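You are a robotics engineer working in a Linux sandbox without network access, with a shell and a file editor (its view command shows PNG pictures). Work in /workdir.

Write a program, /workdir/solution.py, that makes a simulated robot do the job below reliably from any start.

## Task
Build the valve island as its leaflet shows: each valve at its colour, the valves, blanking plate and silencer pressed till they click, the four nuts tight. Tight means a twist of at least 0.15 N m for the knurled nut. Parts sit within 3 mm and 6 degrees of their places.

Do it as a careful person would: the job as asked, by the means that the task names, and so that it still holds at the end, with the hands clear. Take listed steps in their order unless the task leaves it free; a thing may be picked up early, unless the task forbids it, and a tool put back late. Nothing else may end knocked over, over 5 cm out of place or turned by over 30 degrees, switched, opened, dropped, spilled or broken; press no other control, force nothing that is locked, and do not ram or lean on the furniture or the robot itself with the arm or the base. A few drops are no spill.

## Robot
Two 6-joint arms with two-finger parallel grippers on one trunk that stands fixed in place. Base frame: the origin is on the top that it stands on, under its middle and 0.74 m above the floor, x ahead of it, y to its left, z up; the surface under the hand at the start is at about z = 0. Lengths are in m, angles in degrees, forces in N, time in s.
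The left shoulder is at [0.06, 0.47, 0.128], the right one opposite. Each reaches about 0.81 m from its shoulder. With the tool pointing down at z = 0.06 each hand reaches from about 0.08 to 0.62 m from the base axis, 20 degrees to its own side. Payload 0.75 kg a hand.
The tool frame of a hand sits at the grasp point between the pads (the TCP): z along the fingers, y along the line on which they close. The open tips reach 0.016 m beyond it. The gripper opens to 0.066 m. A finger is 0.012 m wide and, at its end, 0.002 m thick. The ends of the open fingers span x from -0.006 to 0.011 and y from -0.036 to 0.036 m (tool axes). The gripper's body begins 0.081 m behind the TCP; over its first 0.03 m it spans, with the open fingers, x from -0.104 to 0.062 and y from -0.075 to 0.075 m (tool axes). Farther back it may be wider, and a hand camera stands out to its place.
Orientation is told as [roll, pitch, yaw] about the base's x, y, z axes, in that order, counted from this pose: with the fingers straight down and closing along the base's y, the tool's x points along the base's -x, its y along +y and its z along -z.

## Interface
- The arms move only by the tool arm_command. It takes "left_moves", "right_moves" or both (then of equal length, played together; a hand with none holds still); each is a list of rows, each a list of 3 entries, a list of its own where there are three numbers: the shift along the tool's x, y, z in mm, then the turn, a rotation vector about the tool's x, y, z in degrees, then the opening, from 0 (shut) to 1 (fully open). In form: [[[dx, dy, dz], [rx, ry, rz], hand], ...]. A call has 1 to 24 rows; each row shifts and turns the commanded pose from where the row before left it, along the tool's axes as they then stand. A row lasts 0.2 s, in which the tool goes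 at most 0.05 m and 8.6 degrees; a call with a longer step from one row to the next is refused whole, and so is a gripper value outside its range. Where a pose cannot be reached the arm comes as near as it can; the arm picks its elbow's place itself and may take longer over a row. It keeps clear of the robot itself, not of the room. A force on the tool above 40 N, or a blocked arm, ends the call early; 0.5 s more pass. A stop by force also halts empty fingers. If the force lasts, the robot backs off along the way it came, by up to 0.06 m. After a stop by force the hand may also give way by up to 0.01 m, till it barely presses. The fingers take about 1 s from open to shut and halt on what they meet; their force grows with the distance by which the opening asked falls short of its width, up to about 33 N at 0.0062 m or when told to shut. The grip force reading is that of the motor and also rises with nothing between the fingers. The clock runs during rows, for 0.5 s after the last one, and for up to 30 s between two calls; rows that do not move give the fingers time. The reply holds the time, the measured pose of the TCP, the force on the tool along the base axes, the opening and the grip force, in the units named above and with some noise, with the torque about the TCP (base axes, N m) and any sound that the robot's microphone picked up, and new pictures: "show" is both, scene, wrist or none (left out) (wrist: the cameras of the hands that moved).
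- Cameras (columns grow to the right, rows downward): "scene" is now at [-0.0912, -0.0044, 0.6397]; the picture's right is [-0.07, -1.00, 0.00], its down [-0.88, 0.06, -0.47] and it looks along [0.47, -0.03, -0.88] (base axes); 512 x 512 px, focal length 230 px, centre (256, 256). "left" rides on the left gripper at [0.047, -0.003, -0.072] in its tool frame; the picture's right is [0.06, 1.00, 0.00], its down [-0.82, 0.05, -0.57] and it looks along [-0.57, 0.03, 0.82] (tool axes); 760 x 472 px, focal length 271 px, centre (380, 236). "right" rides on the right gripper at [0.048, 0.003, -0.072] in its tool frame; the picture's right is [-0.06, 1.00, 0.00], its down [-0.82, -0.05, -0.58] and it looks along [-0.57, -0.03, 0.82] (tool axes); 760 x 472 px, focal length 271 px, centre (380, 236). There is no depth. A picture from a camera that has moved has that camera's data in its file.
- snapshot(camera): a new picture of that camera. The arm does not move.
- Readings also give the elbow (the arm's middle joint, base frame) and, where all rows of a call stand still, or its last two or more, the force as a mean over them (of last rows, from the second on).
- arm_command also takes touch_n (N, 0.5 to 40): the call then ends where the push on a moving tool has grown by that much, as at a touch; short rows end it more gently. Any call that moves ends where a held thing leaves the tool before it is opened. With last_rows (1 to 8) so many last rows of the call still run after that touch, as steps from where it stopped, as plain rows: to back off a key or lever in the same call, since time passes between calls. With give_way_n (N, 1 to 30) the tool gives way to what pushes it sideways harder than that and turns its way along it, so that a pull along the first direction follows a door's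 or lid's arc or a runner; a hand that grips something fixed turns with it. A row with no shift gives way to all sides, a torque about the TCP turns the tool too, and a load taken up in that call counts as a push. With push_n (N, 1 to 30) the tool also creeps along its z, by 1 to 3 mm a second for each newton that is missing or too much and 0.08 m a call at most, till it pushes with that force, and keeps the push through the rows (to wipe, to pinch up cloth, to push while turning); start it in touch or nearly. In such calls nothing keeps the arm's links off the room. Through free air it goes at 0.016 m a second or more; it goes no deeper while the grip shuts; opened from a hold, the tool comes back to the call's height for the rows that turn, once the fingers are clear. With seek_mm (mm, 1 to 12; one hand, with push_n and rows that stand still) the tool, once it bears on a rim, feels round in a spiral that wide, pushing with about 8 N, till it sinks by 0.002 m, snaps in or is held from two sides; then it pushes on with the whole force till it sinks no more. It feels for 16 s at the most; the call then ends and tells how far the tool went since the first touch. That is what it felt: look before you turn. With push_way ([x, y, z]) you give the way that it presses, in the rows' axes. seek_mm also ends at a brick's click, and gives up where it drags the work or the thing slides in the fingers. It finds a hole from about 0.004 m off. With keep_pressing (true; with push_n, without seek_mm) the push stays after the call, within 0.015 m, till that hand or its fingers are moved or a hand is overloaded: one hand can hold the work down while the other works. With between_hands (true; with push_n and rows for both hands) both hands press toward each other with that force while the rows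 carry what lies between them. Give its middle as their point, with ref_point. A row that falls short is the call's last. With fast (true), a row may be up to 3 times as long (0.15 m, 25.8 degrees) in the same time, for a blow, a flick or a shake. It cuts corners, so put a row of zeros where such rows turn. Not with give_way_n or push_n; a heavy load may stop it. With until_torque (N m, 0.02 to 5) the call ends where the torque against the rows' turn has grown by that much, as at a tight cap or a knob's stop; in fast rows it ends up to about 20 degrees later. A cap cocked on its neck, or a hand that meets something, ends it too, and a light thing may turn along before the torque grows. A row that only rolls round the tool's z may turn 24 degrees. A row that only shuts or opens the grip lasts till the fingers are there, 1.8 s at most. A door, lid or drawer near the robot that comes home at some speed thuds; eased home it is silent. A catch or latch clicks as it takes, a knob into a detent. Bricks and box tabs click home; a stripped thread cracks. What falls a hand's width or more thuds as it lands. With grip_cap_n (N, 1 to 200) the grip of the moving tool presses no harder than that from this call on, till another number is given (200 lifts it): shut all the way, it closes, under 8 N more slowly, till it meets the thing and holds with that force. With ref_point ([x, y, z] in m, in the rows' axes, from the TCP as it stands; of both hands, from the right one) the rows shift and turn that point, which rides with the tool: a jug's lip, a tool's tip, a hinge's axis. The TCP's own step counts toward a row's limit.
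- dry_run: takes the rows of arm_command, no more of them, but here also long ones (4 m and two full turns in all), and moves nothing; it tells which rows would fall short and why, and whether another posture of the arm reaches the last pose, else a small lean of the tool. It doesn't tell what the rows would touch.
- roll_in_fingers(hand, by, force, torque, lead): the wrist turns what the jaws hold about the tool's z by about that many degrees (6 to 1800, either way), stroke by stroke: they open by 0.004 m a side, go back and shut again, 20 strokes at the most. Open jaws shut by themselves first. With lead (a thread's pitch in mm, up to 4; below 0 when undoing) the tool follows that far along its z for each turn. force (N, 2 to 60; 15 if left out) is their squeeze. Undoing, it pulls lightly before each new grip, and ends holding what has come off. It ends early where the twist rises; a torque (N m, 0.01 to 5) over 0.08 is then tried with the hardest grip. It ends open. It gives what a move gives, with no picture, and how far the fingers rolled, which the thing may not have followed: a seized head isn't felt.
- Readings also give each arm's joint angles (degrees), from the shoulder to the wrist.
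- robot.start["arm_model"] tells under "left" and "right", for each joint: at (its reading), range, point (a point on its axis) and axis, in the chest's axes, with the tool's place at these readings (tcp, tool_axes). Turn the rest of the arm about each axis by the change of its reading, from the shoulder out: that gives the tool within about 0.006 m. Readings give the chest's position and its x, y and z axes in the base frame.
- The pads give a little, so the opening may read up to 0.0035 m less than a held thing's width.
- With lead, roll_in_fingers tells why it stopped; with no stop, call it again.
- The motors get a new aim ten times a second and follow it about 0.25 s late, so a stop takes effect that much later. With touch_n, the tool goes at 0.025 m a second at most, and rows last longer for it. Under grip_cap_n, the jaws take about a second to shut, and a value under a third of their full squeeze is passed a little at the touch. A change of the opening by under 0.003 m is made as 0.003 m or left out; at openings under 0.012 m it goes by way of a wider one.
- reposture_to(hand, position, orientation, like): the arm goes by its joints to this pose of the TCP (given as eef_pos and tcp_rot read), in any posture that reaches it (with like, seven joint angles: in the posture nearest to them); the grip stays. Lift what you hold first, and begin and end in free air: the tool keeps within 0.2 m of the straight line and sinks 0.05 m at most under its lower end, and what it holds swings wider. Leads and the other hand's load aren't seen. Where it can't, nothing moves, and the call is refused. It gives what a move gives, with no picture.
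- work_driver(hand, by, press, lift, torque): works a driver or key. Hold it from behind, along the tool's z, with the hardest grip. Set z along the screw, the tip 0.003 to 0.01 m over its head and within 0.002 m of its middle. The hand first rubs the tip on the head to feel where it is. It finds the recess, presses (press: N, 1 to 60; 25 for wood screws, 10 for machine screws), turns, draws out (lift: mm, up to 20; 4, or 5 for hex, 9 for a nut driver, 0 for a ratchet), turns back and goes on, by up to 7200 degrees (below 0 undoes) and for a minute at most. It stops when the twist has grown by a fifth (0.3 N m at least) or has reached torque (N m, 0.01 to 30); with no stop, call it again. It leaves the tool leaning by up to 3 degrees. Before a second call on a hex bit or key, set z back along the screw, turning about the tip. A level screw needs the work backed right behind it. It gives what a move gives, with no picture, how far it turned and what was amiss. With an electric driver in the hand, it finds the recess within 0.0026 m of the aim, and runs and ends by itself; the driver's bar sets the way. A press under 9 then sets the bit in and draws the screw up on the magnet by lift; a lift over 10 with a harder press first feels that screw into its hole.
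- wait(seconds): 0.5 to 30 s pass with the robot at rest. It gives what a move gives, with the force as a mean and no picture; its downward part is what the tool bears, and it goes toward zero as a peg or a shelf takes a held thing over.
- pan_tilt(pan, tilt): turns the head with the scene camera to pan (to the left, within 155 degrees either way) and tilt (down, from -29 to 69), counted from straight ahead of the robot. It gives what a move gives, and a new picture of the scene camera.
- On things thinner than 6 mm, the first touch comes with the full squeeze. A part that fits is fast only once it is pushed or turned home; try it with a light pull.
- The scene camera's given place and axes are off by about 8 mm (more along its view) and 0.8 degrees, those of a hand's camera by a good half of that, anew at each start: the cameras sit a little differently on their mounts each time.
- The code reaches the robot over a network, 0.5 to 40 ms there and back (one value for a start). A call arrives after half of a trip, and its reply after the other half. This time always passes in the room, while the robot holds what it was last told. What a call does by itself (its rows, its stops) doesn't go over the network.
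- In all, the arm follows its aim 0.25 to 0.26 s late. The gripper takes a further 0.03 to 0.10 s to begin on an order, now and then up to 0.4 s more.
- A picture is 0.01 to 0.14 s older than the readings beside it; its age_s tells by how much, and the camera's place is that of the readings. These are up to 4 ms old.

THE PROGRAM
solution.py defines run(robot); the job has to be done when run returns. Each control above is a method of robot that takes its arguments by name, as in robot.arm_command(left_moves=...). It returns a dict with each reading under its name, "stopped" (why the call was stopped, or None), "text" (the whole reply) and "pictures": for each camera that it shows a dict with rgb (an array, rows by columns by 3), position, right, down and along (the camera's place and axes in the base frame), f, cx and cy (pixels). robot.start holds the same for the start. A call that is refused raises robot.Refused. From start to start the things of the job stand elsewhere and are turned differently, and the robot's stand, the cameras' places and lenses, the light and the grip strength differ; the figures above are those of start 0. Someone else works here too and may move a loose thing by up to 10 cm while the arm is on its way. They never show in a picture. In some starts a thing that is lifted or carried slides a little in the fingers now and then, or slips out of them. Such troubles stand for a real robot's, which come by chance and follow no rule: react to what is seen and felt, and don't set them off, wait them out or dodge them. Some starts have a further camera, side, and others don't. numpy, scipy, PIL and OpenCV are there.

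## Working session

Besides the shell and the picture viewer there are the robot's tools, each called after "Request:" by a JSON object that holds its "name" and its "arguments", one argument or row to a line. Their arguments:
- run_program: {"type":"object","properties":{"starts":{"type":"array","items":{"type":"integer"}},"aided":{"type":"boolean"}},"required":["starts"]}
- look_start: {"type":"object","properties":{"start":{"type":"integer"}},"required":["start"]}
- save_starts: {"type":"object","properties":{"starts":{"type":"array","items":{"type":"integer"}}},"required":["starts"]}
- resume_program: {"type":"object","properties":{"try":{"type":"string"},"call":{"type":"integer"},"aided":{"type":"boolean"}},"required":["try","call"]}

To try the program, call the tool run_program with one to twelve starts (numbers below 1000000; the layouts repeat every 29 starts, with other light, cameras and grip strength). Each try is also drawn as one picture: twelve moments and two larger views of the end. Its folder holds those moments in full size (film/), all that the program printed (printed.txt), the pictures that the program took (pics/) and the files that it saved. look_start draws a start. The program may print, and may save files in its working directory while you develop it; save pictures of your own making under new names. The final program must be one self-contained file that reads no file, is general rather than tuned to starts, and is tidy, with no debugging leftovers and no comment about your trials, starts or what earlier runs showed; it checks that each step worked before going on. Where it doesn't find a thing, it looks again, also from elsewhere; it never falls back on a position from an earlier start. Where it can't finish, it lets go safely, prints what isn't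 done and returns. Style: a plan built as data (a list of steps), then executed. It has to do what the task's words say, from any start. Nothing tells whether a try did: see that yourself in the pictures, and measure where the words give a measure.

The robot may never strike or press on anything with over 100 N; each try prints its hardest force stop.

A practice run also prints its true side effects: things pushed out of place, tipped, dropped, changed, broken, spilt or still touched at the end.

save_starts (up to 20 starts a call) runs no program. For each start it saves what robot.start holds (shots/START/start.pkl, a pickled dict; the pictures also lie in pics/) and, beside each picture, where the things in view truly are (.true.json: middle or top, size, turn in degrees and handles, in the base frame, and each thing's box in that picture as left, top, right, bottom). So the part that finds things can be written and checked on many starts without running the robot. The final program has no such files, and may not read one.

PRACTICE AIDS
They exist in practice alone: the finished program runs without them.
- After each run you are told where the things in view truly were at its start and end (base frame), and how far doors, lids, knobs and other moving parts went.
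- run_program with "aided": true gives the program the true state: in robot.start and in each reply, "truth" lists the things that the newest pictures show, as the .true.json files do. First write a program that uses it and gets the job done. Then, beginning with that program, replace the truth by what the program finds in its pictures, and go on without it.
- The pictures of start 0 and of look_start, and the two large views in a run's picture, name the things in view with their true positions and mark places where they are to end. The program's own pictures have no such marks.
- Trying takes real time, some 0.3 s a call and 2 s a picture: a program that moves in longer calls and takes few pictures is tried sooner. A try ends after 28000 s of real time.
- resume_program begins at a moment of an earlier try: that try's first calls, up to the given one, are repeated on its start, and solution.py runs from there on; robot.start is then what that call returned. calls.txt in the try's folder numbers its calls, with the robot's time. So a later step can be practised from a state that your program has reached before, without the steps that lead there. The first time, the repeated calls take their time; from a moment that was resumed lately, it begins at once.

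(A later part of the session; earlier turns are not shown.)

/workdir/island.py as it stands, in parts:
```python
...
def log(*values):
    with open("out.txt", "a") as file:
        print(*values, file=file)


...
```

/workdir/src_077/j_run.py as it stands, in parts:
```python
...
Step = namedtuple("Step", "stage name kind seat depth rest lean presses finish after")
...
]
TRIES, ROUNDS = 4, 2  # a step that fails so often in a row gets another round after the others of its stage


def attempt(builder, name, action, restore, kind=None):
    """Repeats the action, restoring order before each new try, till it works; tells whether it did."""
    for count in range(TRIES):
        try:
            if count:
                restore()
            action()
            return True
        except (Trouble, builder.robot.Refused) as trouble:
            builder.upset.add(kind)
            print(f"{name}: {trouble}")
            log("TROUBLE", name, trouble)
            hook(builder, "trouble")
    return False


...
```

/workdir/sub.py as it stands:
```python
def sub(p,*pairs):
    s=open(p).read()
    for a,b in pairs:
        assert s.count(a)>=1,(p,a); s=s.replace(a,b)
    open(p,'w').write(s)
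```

```bash
cd /workdir; python - <<'E'
from sub import sub
sub('src/j_run.py',
 ('''TRIES, ROUNDS = 4, 2  # a step that fails so often in a row gets another round after the others of its stage
''','''TRIES, ROUNDS = 4, 2  # a step that fails so often in a row gets another round after the others of its stage
SETBACKS = Trouble, ValueError, IndexError  # the last two come of a picture that gives nothing to reckon with
'''),
 ("except (Trouble, builder.robot.Refused) as trouble:","except (*SETBACKS, builder.robot.Refused) as trouble:"),
 ('log("TROUBLE", name, trouble)','log("TROUBLE", name, trouble, "" if isinstance(trouble, Trouble) else __import__("traceback").format_exc())'))
E
sh build.sh && python strip.py solution.py; tail -58 solution.py; grep -n -E "log\(|hook\(|hear\(|# dev|open\(|truth|self\.force" solution.py; python -c "import solution"; python -m pyflakes solution.py 2>&1 | head; cp solution.py final_078.py; rm -rf src_078; cp -r src src_078
```

```text
2224 lines; 0 over 120
            self.manifold = before
        self.survey(view)


# ---------------------------------------------------------------- the plan

# stage: the leaflet's number for the step; seat: the part's place on the manifold; depth: how far above it the part
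# begins to engage; rest: how far above it the part stops without force; lean: how far the hand may lean there;
# presses: the forces to try before letting go; finish: what makes the part fast; after: the step that it stands on.
Step = namedtuple("Step", "stage name kind seat depth rest lean presses finish after")
COLOURS = ("red", "green", "yellow", "blue")
PLAN = [
    *(Step(1, f"{c} valve", f"{c} valve", (STATIONS[c], -0.5, TOP), PIN_HEIGHT, 2, 31, (20, 30),
           Builder.click_home, None) for c in COLOURS),
    Step(2, "silencer", "silencer", (*PORT[:2], PORT[2] - 14.5), 14, 2, 61, (20,), Builder.click_home, None),
    Step(2, "blanking plate", "blanking plate", (STATIONS["black"], 0, TOP), PIN_HEIGHT, 2, 31, (),
         Builder.click_home, None),
    *(Step(3, f"{c} coil", "coil", (STATIONS[c], STEM_Y, TOP + BODY_TOP), STEM_TOP - BODY_TOP, 0, 31, (),
           Builder.align, f"{c} valve") for c in COLOURS),
    *(Step(4, f"{c} nut", "nut", (STATIONS[c], STEM_Y, TOP + BODY_TOP + COIL_HEIGHT), 12, 7.5, 16, (),
           Builder.fasten, f"{c} coil") for c in COLOURS),
]
TRIES, ROUNDS = 4, 2  # a step that fails so often in a row gets another round after the others of its stage
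SETBACKS = Trouble, ValueError, IndexError  # the last two come of a picture that gives nothing to reckon with


def attempt(builder, name, action, restore, kind=None):
    """Repeats the action, restoring order before each new try, till it works; tells whether it did."""
    for count in range(TRIES):
        try:
            if count:
                restore()
            action()
            return True
        except (*SETBACKS, builder.robot.Refused) as trouble:
            builder.upset.add(kind)
            print(f"{name}: {trouble}")
    return False


def work_through(builder, plan):
    for _, stage in itertools.groupby(plan, lambda step: step.stage):
        for step in list(stage) * ROUNDS:
            if step not in builder.done and step.after in [None, *(done.name for done in builder.done)]:
                if attempt(builder, step.name, lambda: builder.mount(step), builder.recover, step.kind):
                    builder.done.append(step)
                else:
                    attempt(builder, "clearing the hands", builder.recover, builder.free_hands)


def run(robot):
    builder = Builder(robot)
    if attempt(builder, "getting ready", builder.prepare, builder.start_over):
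        work_through(builder, PLAN)
    attempt(builder, "clearing the hands", builder.overview, builder.free_hands)
    for step in PLAN:
        if step not in builder.done:
            print("Not done:", step.name)
454:        return np.stack([np.log(total), 2.5 * (colour[..., 0] - colour[..., 1]) / total,
721:    light = np.log(np.maximum(view.colours(view.pixels(apply(face, spokes)), 0.5).sum(2), 0) + 30).T
1331:            return sure, math.log(max(gain.sum(), 1)) + thing.quality - 0.2 * thing.lies_oddly
python3.13: No module named pyflakes
```

```bash
cd /workdir; ls v | head -30; ls runs/077_start135/pics | head -30 | tr '\n' ' '
```

```text
a.png
b.png
coil.png
m0.png
m1.png
m2.png
nut.png
p1.txt
p2.txt
plate.png
pres_045_start21.pkl
pres_045_start9.pkl
pres_046_start10.pkl
pres_046_start11.pkl
pres_046_start12.pkl
pres_046_start14.pkl
pres_046_start15.pkl
pres_046_start6.pkl
silencer.png
valve.png
yaw_046_start10.pkl
yaw_046_start14.pkl
yaw_046_start6.pkl
000_left.json 000_left.png 000_right.json 000_right.png 000_scene.json 000_scene.png 006_scene.json 006_scene.png 009_left.json 009_left.png 012_left.json 012_left.png 014_left.json 014_left.png 017_left.json 017_left.png 021_left.json 021_left.png 023_left.json 023_left.png 026_left.json 026_left.png 028_left.json 028_left.png 031_left.json 031_left.png 033_left.json 033_left.png 039_right.json 039_right.png 
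```

```bash
cd /workdir; python - <<'E'
import cv2,glob
f=sorted(glob.glob('runs/077_start135/pics/*scene.png'))[1]
im=cv2.imread(f); print(f)
cv2.imwrite('v/a.png',cv2.resize(im[80:210,210:400],None,fx=5,fy=5,interpolation=cv2.INTER_CUBIC))
E
```

```text
runs/077_start135/pics/006_scene.png
```

View /workdir/v/a.png

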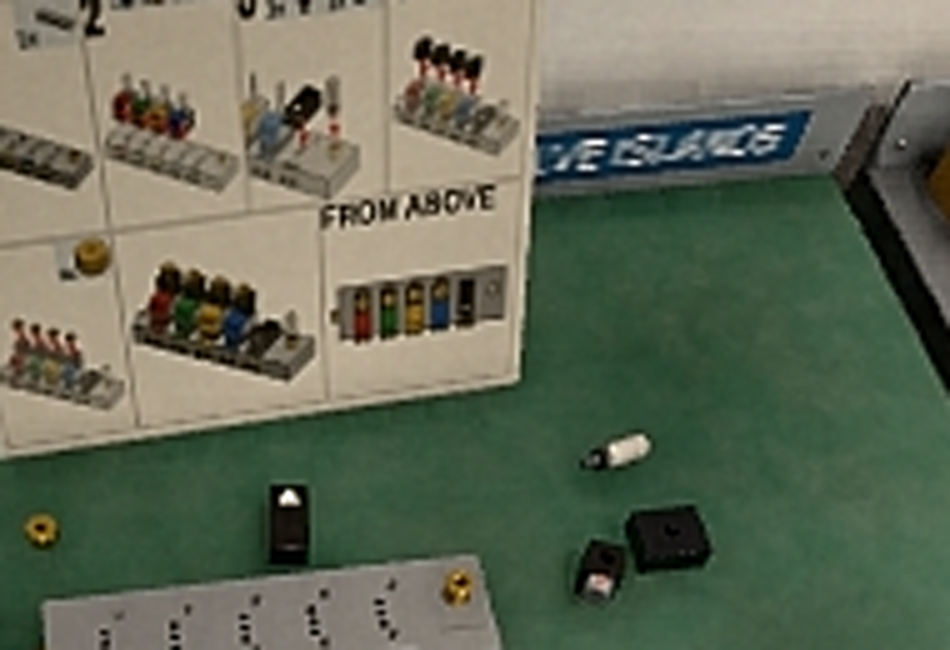

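```bash
cd /workdir; python - <<'E'
import re
s=open('src/j_run.py').read()
s=re.sub(r'Step\((\d),',lambda m:f'Step({int(m[1])+1},',s)
s=s.replace('PLAN = [\n',"PLAN = [  # the leaflet's first picture shows the bare manifold\n")
open('src/j_run.py','w').write(s)
E
sh build.sh && python strip.py solution.py; grep -n -A11 "^PLAN" solution.py | cut -c1-90; python -c "import solution"; cp solution.py final_078.py; rm -rf src_078; cp -r src src_078
```

```text
2224 lines; 0 over 120
2177:PLAN = [  # the leaflet's first picture shows the bare manifold
2178-    *(Step(2, f"{c} valve", f"{c} valve", (STATIONS[c], -0.5, TOP), PIN_HEIGHT, 2, 31
2179-           Builder.click_home, None) for c in COLOURS),
2180-    Step(3, "silencer", "silencer", (*PORT[:2], PORT[2] - 14.5), 14, 2, 61, (20,), Bu
2181-    Step(3, "blanking plate", "blanking plate", (STATIONS["black"], 0, TOP), PIN_HEIG
2182-         Builder.click_home, None),
2183-    *(Step(4, f"{c} coil", "coil", (STATIONS[c], STEM_Y, TOP + BODY_TOP), STEM_TOP - 
2184-           Builder.align, f"{c} valve") for c in COLOURS),
2185-    *(Step(5, f"{c} nut", "nut", (STATIONS[c], STEM_Y, TOP + BODY_TOP + COIL_HEIGHT),
2186-           Builder.fasten, f"{c} coil") for c in COLOURS),
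2187-]
2188-TRIES, ROUNDS = 4, 2  # a step that fails so often in a row gets another round after 
```

Request:
{"name": "run_program", "arguments": {
  "starts": [139,140,141,142,143,144,145,146]
}}

```text
start 139: the program ran to its end; ended at 1555 s after 1009 calls; force stops 0; side effects: none; picture: runs/078_start139/film.png
truly, at the start (base frame, m): valve manifold middle [0.204, -0.091, 0.025], turned -103.0 degrees; solenoid coil middle [0.393, -0.16, 0.014], turned 45.0 degrees; solenoid coil middle [0.29, -0.352, 0.014], turned -27.0 degrees; solenoid coil middle [0.333, -0.277, 0.014], turned 70.0 degrees; solenoid coil middle [0.054, -0.176, 0.014], turned 89.0 degrees; red valve middle [0.294, 0.29, 0.036], turned -83.0 degrees; knurled nut middle [0.344, 0.137, 0.007], turned -50.0 degrees; green valve middle [0.338, 0.044, 0.036], turned -105.0 degrees; knurled nut middle [0.377, 0.194, 0.007], turned 81.0 degrees; yellow valve middle [0.087, 0.231, 0.015], turned 129.0 degrees; knurled nut middle [0.497, 0.267, 0.007], turned 114.0 degrees; blue valve middle [0.197, 0.258, 0.015], turned -166.0 degrees; knurled nut middle [0.296, 0.403, 0.007], turned 147.0 degrees; silencer middle [0.418, -0.486, 0.009], turned 167.0 degrees; blanking plate middle [0.462, -0.318, 0.01], turned -22.0 degrees; valve island leaflet middle [0.627, -0.026, 0.133], turned -87.0 degrees
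truly, at the end (base frame, m): valve manifold middle [0.204, -0.091, 0.025], turned -103.0 degrees; solenoid coil middle [0.218, -0.135, 0.08], turned -106.0 degrees; solenoid coil middle [0.252, 0.006, 0.08], turned -104.0 degrees; solenoid coil middle [0.24, -0.041, 0.08], turned -104.0 degrees; solenoid coil middle [0.229, -0.088, 0.08], turned -104.0 degrees; red valve middle [0.232, 0.011, 0.07], turned -103.0 degrees; knurled nut middle [0.223, -0.086, 0.101], turned 179.0 degrees; green valve middle [0.221, -0.036, 0.07], turned -103.0 degrees; knurled nut middle [0.212, -0.133, 0.101], turned -86.0 degrees; yellow valve middle [0.21, -0.083, 0.07], turned -104.0 degrees; knurled nut middle [0.245, 0.008, 0.101], turned 29.0 degrees; blue valve middle [0.198, -0.129, 0.07], turned -103.0 degrees; knurled nut middle [0.234, -0.039, 0.101], turned 50.0 degrees; silencer middle [0.184, -0.227, 0.063], turned -13.0 degrees; blanking plate middle [0.187, -0.176, 0.044], turned -103.0 degrees; silencer holder middle [0.38, -0.405, 0.009], turned -90.0 degrees

start 140: the program ran to its end; ended at 1570 s after 1032 calls; force stops 0; side effects: none; picture: runs/078_start140/film.png
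truly, at the start (base frame, m): valve manifold middle [0.22, 0.097, 0.025], turned -136.0 degrees; solenoid coil middle [0.447, -0.294, 0.014], turned -172.0 degrees; solenoid coil middle [0.317, -0.251, 0.014], turned -60.0 degrees; solenoid coil middle [0.354, -0.398, 0.014], turned -137.0 degrees; solenoid coil middle [0.241, -0.115, 0.014], turned -20.0 degrees; red valve middle [0.24, 0.478, 0.015], turned -66.0 degrees; knurled nut middle [0.334, 0.364, 0.007], turned 115.0 degrees; green valve middle [0.177, 0.279, 0.036], turned -81.0 degrees; knurled nut middle [0.404, 0.25, 0.007], turned 80.0 degrees; yellow valve middle [0.339, 0.449, 0.015], turned 47.0 degrees; knurled nut middle [0.44, 0.373, 0.007], turned -86.0 degrees; blue valve middle [0.204, 0.33, 0.036], turned -92.0 degrees; knurled nut middle [0.449, 0.479, 0.007], turned 173.0 degrees; silencer middle [0.377, -0.322, 0.009], turned -87.0 degrees; blanking plate middle [0.353, -0.166, 0.01], turned 53.0 degrees; valve island leaflet middle [0.58, 0.035, 0.133], turned -76.0 degrees
truly, at the end (base frame, m): valve manifold middle [0.22, 0.098, 0.025], turned -136.0 degrees; solenoid coil middle [0.208, 0.054, 0.08], turned -136.0 degrees; solenoid coil middle [0.276, 0.121, 0.08], turned -136.0 degrees; solenoid coil middle [0.243, 0.088, 0.08], turned -136.0 degrees; solenoid coil middle [0.311, 0.154, 0.08], turned -136.0 degrees; red valve middle [0.298, 0.169, 0.07], turned -136.0 degrees; knurled nut middle [0.239, 0.092, 0.101], turned 8.0 degrees; green valve middle [0.263, 0.136, 0.07], turned -136.0 degrees; knurled nut middle [0.204, 0.059, 0.101], turned -36.0 degrees; yellow valve middle [0.229, 0.102, 0.07], turned -136.0 degrees; knurled nut middle [0.273, 0.125, 0.101],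 turned 175.0 degrees; blue valve middle [0.194, 0.069, 0.07], turned -136.0 degrees; knurled nut middle [0.307, 0.159, 0.101], turned 68.0 degrees; silencer middle [0.129, -0.005, 0.063], turned -46.0 degrees; blanking plate middle [0.16, 0.035, 0.044], turned -136.0 degrees; silencer holder middle [0.38, -0.255, 0.009], turned -90.0 degrees

start 141: the program ran to its end; ended at 1793 s after 1178 calls; force stops 0; side effects: none; picture: runs/078_start141/film.png
truly, at the start (base frame, m): valve manifold middle [0.247, 0.003, 0.025], turned 170.0 degrees; solenoid coil middle [0.215, -0.333, 0.014], turned 97.0 degrees; solenoid coil middle [0.236, -0.165, 0.014], turned -6.0 degrees; solenoid coil middle [0.316, -0.31, 0.014], turned 45.0 degrees; solenoid coil middle [0.436, -0.535, 0.014], turned 155.0 degrees; red valve middle [0.201, 0.299, 0.036], turned -95.0 degrees; knurled nut middle [0.422, 0.163, 0.007], turned -171.0 degrees; green valve middle [0.283, 0.135, 0.015], turned -156.0 degrees; knurled nut middle [0.196, 0.102, 0.007], turned -86.0 degrees; yellow valve middle [0.248, 0.399, 0.015], turned 109.0 degrees; knurled nut middle [0.284, 0.291, 0.007], turned -106.0 degrees; blue valve middle [0.099, 0.245, 0.015], turned -152.0 degrees; knurled nut middle [0.399, 0.232, 0.007], turned 0.0 degrees; silencer middle [0.481, -0.446, 0.009], turned -8.0 degrees; blanking plate middle [0.398, -0.26, 0.01], turned 96.0 degrees; valve island leaflet middle [0.58, -0.028, 0.133], turned -82.0 degrees
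truly, at the end (base frame, m): valve manifold middle [0.247, 0.003, 0.025], turned 170.0 degrees; solenoid coil middle [0.347, -0.038, 0.08], turned 170.0 degrees; solenoid coil middle [0.252, -0.021, 0.08], turned 170.0 degrees; solenoid coil middle [0.299, -0.03, 0.08], turned 169.0 degrees; solenoid coil middle [0.205, -0.014, 0.08], turned 169.0 degrees; red valve middle [0.35, -0.018, 0.07], turned 170.0 degrees; knurled nut middle [0.206, -0.008, 0.101], turned -58.0 degrees; green valve middle [0.303, -0.01, 0.07], turned 170.0 degrees; knurled nut middle [0.348, -0.032, 0.101], turned -141.0 degrees; yellow valve middle [0.256, -0.002, 0.07], turned 170.0 degrees; knurled nut middle [0.253, -0.016, 0.101], turned 66.0 degrees; blue valve middle [0.208, 0.006, 0.07], turned 171.0 degrees; knurled nut middle [0.3, -0.024, 0.101], turned 128.0 degrees; silencer middle [0.11, 0.015, 0.063], turned -67.0 degrees; blanking plate middle [0.161, 0.014, 0.044], turned 170.0 degrees; silencer holder middle [0.33, -0.405, 0.009], turned -90.0 degrees

start 142: the program ran to its end; ended at 1601 s after 1042 calls; force stops 0; side effects: none; picture: runs/078_start142/film.png
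truly, at the start (base frame, m): valve manifold middle [0.169, -0.124, 0.025], turned -108.0 degrees; solenoid coil middle [0.385, -0.075, 0.014], turned -123.0 degrees; solenoid coil middle [0.371, -0.22, 0.014], turned -147.0 degrees; solenoid coil middle [0.288, -0.448, 0.014], turned 131.0 degrees; solenoid coil middle [0.435, -0.58, 0.014], turned -101.0 degrees; red valve middle [0.212, 0.247, 0.015], turned -160.0 degrees; knurled nut middle [0.373, -0.002, 0.007], turned 148.0 degrees; green valve middle [0.178, 0.127, 0.015], turned -170.0 degrees; knurled nut middle [0.395, 0.181, 0.007], turned 9.0 degrees; yellow valve middle [0.089, 0.275, 0.015], turned -114.0 degrees; knurled nut middle [0.477, 0.189, 0.007], turned 85.0 degrees; blue valve middle [0.292, 0.165, 0.036], turned -106.0 degrees; knurled nut middle [0.383, 0.349, 0.007], turned -23.0 degrees; silencer middle [0.559, -0.333, 0.009], turned -75.0 degrees; blanking plate middle [0.406, -0.305, 0.01], turned -38.0 degrees; silencer holder middle [0.38, -0.405, 0.009], turned -90.0 degrees
truly, at the end (base frame, m): valve manifold middle [0.169, -0.124, 0.025], turned -108.0 degrees; solenoid coil middle [0.18, -0.168, 0.08], turned -108.0 degrees; solenoid coil middle [0.195, -0.123, 0.08], turned -109.0 degrees; solenoid coil middle [0.209, -0.077, 0.08], turned -108.0 degrees; solenoid coil middle [0.224, -0.031, 0.08], turned -108.0 degrees; red valve middle [0.204, -0.025, 0.07], turned -108.0 degrees; knurled nut middle [0.203, -0.075, 0.101], turned 24.0 degrees; green valve middle [0.19, -0.071, 0.07], turned -108.0 degrees; knurled nut middle [0.189, -0.121, 0.101], turned -92.0 degrees; yellow valve middle [0.175, -0.116, 0.07], turned -108.0 degrees; knurled nut middle [0.218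, -0.029, 0.101], turned -10.0 degrees; blue valve middle [0.161, -0.162, 0.07], turned -108.0 degrees; knurled nut middle [0.174, -0.166, 0.101], turned 180.0 degrees; silencer middle [0.138, -0.258, 0.063], turned -2.0 degrees; blanking plate middle [0.146, -0.208, 0.044], turned -108.0 degrees; silencer holder middle [0.38, -0.405, 0.009], turned -90.0 degrees

start 143: the program ran to its end; ended at 1846 s after 1109 calls; force stops 0; side effects: none; picture: runs/078_start143/film.png
truly, at the start (base frame, m): valve manifold middle [0.282, -0.085, 0.025], turned 166.0 degrees; solenoid coil middle [0.176, -0.567, 0.014], turned -27.0 degrees; solenoid coil middle [0.435, -0.448, 0.014], turned 1.0 degrees; solenoid coil middle [0.214, -0.209, 0.014], turned -152.0 degrees; solenoid coil middle [0.281, -0.43, 0.014], turned 167.0 degrees; red valve middle [0.209, 0.256, 0.015], turned -144.0 degrees; knurled nut middle [0.308, 0.078, 0.007], turned -4.0 degrees; green valve middle [0.108, 0.062, 0.015], turned -131.0 degrees; knurled nut middle [0.428, 0.093, 0.007], turned 129.0 degrees; yellow valve middle [0.229, 0.382, 0.015], turned -131.0 degrees; knurled nut middle [0.294, 0.125, 0.007], turned 2.0 degrees; blue valve middle [0.375, 0.158, 0.036], turned -100.0 degrees; knurled nut middle [0.449, 0.235, 0.007], turned -60.0 degrees; silencer middle [0.444, -0.313, 0.009], turned -73.0 degrees; blanking plate middle [0.322, -0.226, 0.01], turned -64.0 degrees; push fittings carton middle [0.687, 0.275, 0.025], turned -93.0 degrees
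truly, at the end (base frame, m): valve manifold middle [0.282, -0.085, 0.025], turned 166.0 degrees; solenoid coil middle [0.239, -0.098, 0.08], turned 166.0 degrees; solenoid coil middle [0.332, -0.121, 0.08], turned 166.0 degrees; solenoid coil middle [0.286, -0.11, 0.08], turned 166.0 degrees; solenoid coil middle [0.379, -0.132, 0.08], turned 166.0 degrees; red valve middle [0.383, -0.113, 0.07], turned 166.0 degrees; knurled nut middle [0.38, -0.126, 0.101], turned 126.0 degrees; green valve middle [0.337, -0.101, 0.07], turned 166.0 degrees; knurled nut middle [0.24, -0.092, 0.101], turned -150.0 degrees; yellow valve middle [0.29, -0.09, 0.07], turned 167.0 degrees; knurled nut middle [0.333, -0.115, 0.101], turned -149.0 degrees; blue valve middle [0.244, -0.078, 0.07], turned 166.0 degrees; knurled nut middle [0.287, -0.103, 0.101], turned -81.0 degrees; silencer middle [0.146, -0.063, 0.063], turned -84.0 degrees; blanking plate middle [0.197, -0.067, 0.044], turned 166.0 degrees; silencer holder middle [0.38, -0.405, 0.009], turned -90.0 degrees

start 144: the program ran to its end; ended at 1549 s after 1006 calls; force stops 0; side effects: none; picture: runs/078_start144/film.png
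truly, at the start (base frame, m): valve manifold middle [0.317, 0.012, 0.025], turned -2.0 degrees; solenoid coil middle [0.257, -0.124, 0.014], turned 128.0 degrees; solenoid coil middle [0.443, -0.396, 0.014], turned 114.0 degrees; solenoid coil middle [0.271, -0.466, 0.014], turned -175.0 degrees; solenoid coil middle [0.384, -0.304, 0.014], turned -167.0 degrees; red valve middle [0.112, 0.122, 0.015], turned 134.0 degrees; knurled nut middle [0.448, 0.149, 0.007], turned 126.0 degrees; green valve middle [0.22, 0.132, 0.015], turned 32.0 degrees; knurled nut middle [0.479, 0.225, 0.007], turned -175.0 degrees; yellow valve middle [0.167, 0.312, 0.015], turned 56.0 degrees; knurled nut middle [0.398, 0.2, 0.007], turned -79.0 degrees; blue valve middle [0.22, 0.232, 0.036], turned -77.0 degrees; knurled nut middle [0.444, 0.361, 0.007], turned 137.0 degrees; silencer middle [0.455, -0.458, 0.009], turned -24.0 degrees; blanking plate middle [0.325, -0.166, 0.01], turned 156.0 degrees; valve island leaflet middle [0.622, -0.172, 0.133], turned -85.0 degrees
truly, at the end (base frame, m): valve manifold middle [0.317, 0.012, 0.025], turned -2.0 degrees; solenoid coil middle [0.308, 0.035, 0.08], turned -1.0 degrees; solenoid coil middle [0.357, 0.034, 0.08], turned -3.0 degrees; solenoid coil middle [0.212, 0.038, 0.08], turned -2.0 degrees; solenoid coil middle [0.261, 0.037, 0.08], turned -2.0 degrees; red valve middle [0.212, 0.018, 0.07], turned -2.0 degrees; knurled nut middle [0.356, 0.028, 0.101], turned 138.0 degrees; green valve middle [0.26, 0.017, 0.07], turned -2.0 degrees; knurled nut middle [0.309, 0.029, 0.101], turned -159.0 degrees; yellow valve middle [0.308, 0.015, 0.07], turned -2.0 degrees; knurled nut middle [0.212, 0.032, 0.101], turned -71.0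 degrees; blue valve middle [0.356, 0.014, 0.07], turned -2.0 degrees; knurled nut middle [0.26, 0.031, 0.101], turned 143.0 degrees; silencer middle [0.454, 0.019, 0.063], turned -92.0 degrees; blanking plate middle [0.404, 0.013, 0.044], turned -1.0 degrees; silencer holder middle [0.38, -0.405, 0.009], turned -90.0 degrees

start 145: the program ran to its end; ended at 1737 s after 1111 calls; force stops 1, the hardest at 40 N; side effects: none; picture: runs/078_start145/film.png
truly, at the start (base frame, m): valve manifold middle [0.229, -0.027, 0.025], turned -172.0 degrees; solenoid coil middle [0.213, -0.478, 0.014], turned 73.0 degrees; solenoid coil middle [0.3, -0.512, 0.014], turned -150.0 degrees; solenoid coil middle [0.256, -0.204, 0.014], turned 29.0 degrees; solenoid coil middle [0.2, -0.353, 0.014], turned -40.0 degrees; red valve middle [0.131, 0.273, 0.015], turned 29.0 degrees; knurled nut middle [0.392, 0.125, 0.007], turned -115.0 degrees; green valve middle [0.24, 0.111, 0.015], turned 142.0 degrees; knurled nut middle [0.573, 0.143, 0.007], turned -13.0 degrees; yellow valve middle [0.24, 0.356, 0.015], turned -88.0 degrees; knurled nut middle [0.388, 0.264, 0.007], turned 11.0 degrees; blue valve middle [0.324, 0.168, 0.036], turned -129.0 degrees; knurled nut middle [0.433, 0.224, 0.007], turned 160.0 degrees; silencer middle [0.448, -0.433, 0.009], turned -82.0 degrees; blanking plate middle [0.32, -0.338, 0.01], turned 14.0 degrees; valve island leaflet middle [0.601, -0.124, 0.133], turned -104.0 degrees
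truly, at the end (base frame, m): valve manifold middle [0.229, -0.027, 0.025], turned -172.0 degrees; solenoid coil middle [0.194, -0.056, 0.08], turned -172.0 degrees; solenoid coil middle [0.29, -0.042, 0.08], turned -172.0 degrees; solenoid coil middle [0.336, -0.035, 0.08], turned -173.0 degrees; solenoid coil middle [0.241, -0.049, 0.08], turned -172.0 degrees; red valve middle [0.334, -0.015, 0.07], turned -172.0 degrees; knurled nut middle [0.336, -0.029, 0.101], turned 27.0 degrees; green valve middle [0.286, -0.022, 0.07], turned -172.0 degrees; knurled nut middle [0.194, -0.05, 0.101], turned -49.0 degrees; yellow valve middle [0.239, -0.029, 0.07], turned -172.0 degrees; knurled nut middle [0.241, -0.043, 0.101], turned -176.0 degrees; blue valve middle [0.191, -0.036, 0.07], turned -171.0 degrees; knurled nut middle [0.288, -0.036, 0.101], turned 20.0 degrees; silencer middle [0.096, -0.058, 0.063], turned -79.0 degrees; blanking plate middle [0.144, -0.043, 0.044], turned -172.0 degrees; silencer holder middle [0.38, -0.405, 0.009], turned -90.0 degrees
red valve: the left arm is at the end of its reach
yellow valve: the left arm was stopped in row 5 (left hand): the held thing left the tool; the commanded pose is now the measured one

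start 146: the program ran to its end; ended at 1770 s after 1139 calls; force stops 0; side effects: none; picture: runs/078_start146/film.png
truly, at the start (base frame, m): valve manifold middle [0.185, -0.215, 0.025], turned 113.0 degrees; solenoid coil middle [0.356, -0.165, 0.014], turned -81.0 degrees; solenoid coil middle [0.468, -0.172, 0.014], turned -6.0 degrees; solenoid coil middle [0.377, -0.32, 0.014], turned -164.0 degrees; solenoid coil middle [0.242, -0.457, 0.014], turned -10.0 degrees; red valve middle [0.318, 0.309, 0.036], turned -109.0 degrees; knurled nut middle [0.172, 0.134, 0.007], turned -73.0 degrees; green valve middle [0.341, 0.068, 0.015], turned -167.0 degrees; knurled nut middle [0.43, 0.117, 0.007], turned 94.0 degrees; yellow valve middle [0.189, 0.341, 0.015], turned 57.0 degrees; knurled nut middle [0.32, 0.147, 0.007], turned -75.0 degrees; blue valve middle [0.061, 0.145, 0.015], turned -21.0 degrees; knurled nut middle [0.447, 0.411, 0.007], turned 77.0 degrees; silencer middle [0.443, -0.411, 0.009], turned -79.0 degrees; blanking plate middle [0.432, -0.254, 0.01], turned -78.0 degrees; valve island leaflet middle [0.627, -0.054, 0.133], turned -92.0 degrees
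truly, at the end (base frame, m): valve manifold middle [0.185, -0.215, 0.025], turned 113.0 degrees; solenoid coil middle [0.168, -0.232, 0.08], turned 114.0 degrees; solenoid coil middle [0.187, -0.277, 0.08], turned 113.0 degrees; solenoid coil middle [0.206, -0.321, 0.08], turned 113.0 degrees; solenoid coil middle [0.149, -0.188, 0.08], turned 112.0 degrees; red valve middle [0.224, -0.313, 0.07], turned 114.0 degrees; knurled nut middle [0.212, -0.319, 0.101], turned 3.0 degrees; green valve middle [0.205, -0.269, 0.07], turned 113.0 degrees; knurled nut middle [0.173, -0.231, 0.101], turned 161.0 degrees; yellow valve middle [0.186, -0.225, 0.07], turned 113.0 degrees; knurled nut middle [0.192, -0.275, 0.101], turned 44.0 degrees; blue valve middle [0.167, -0.181, 0.07], turned 114.0 degrees; knurled nut middle [0.154, -0.187, 0.101], turned -160.0 degrees; silencer middle [0.121, -0.094, 0.063], turned -156.0 degrees; blanking plate middle [0.148, -0.137, 0.044], turned 114.0 degrees; silencer holder middle [0.38, -0.405, 0.009], turned -90.0 degrees
```

View /workdir/runs/078_start145/film.png

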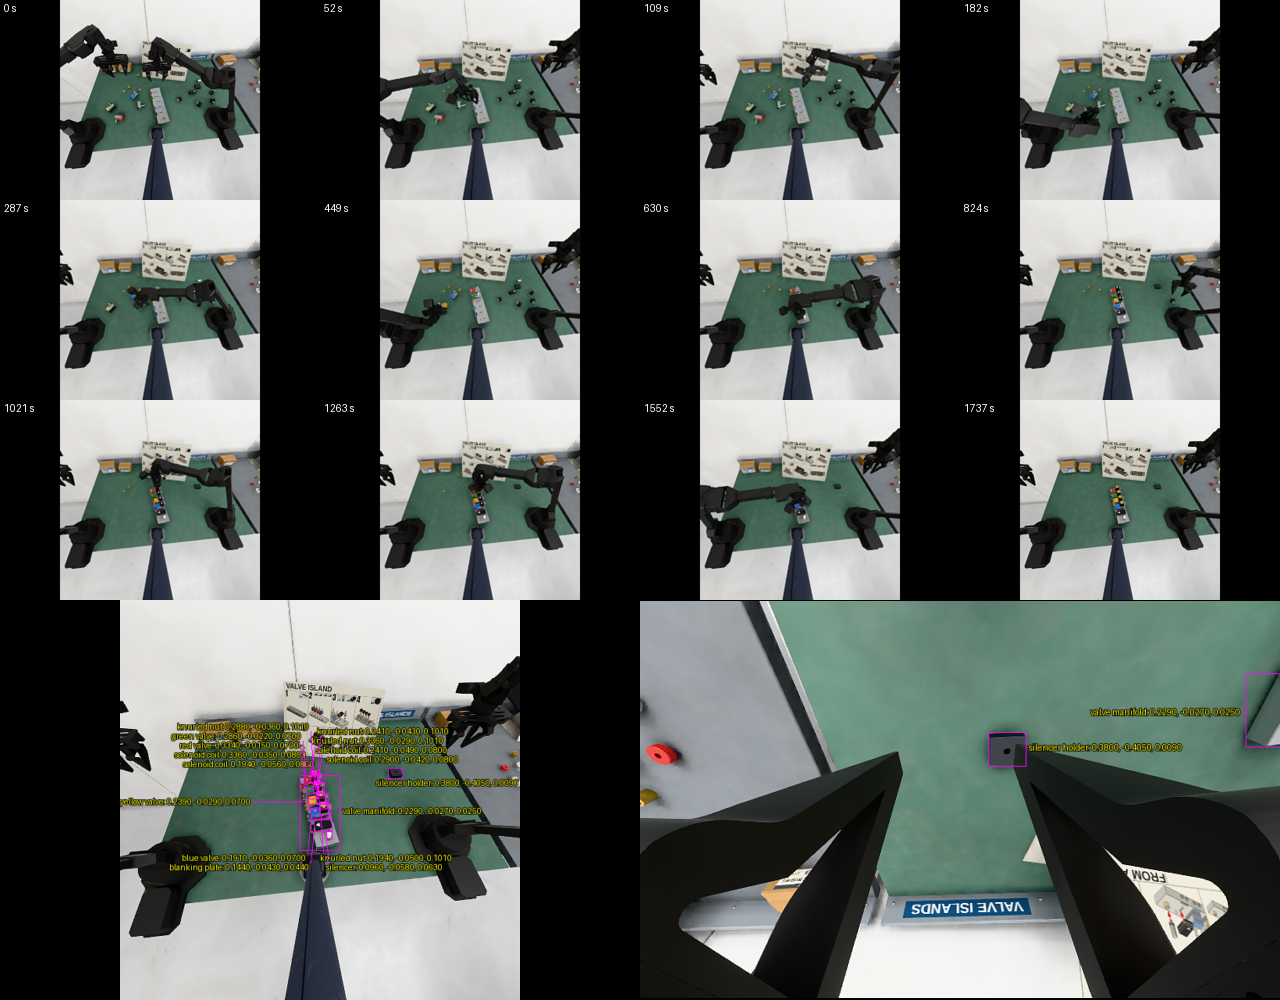

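```bash
cd /workdir; ls runs/078_start145; cat runs/078_start145/printed.txt | cut -c1-200; cmp solution.py final_078.py && echo same
```

```text
calls.txt
film
film.png
pics
printed.txt
solution.py
red valve: the left arm is at the end of its reach
yellow valve: the left arm was stopped in row 5 (left hand): the held thing left the tool; the commanded pose is now the measured one
same
```

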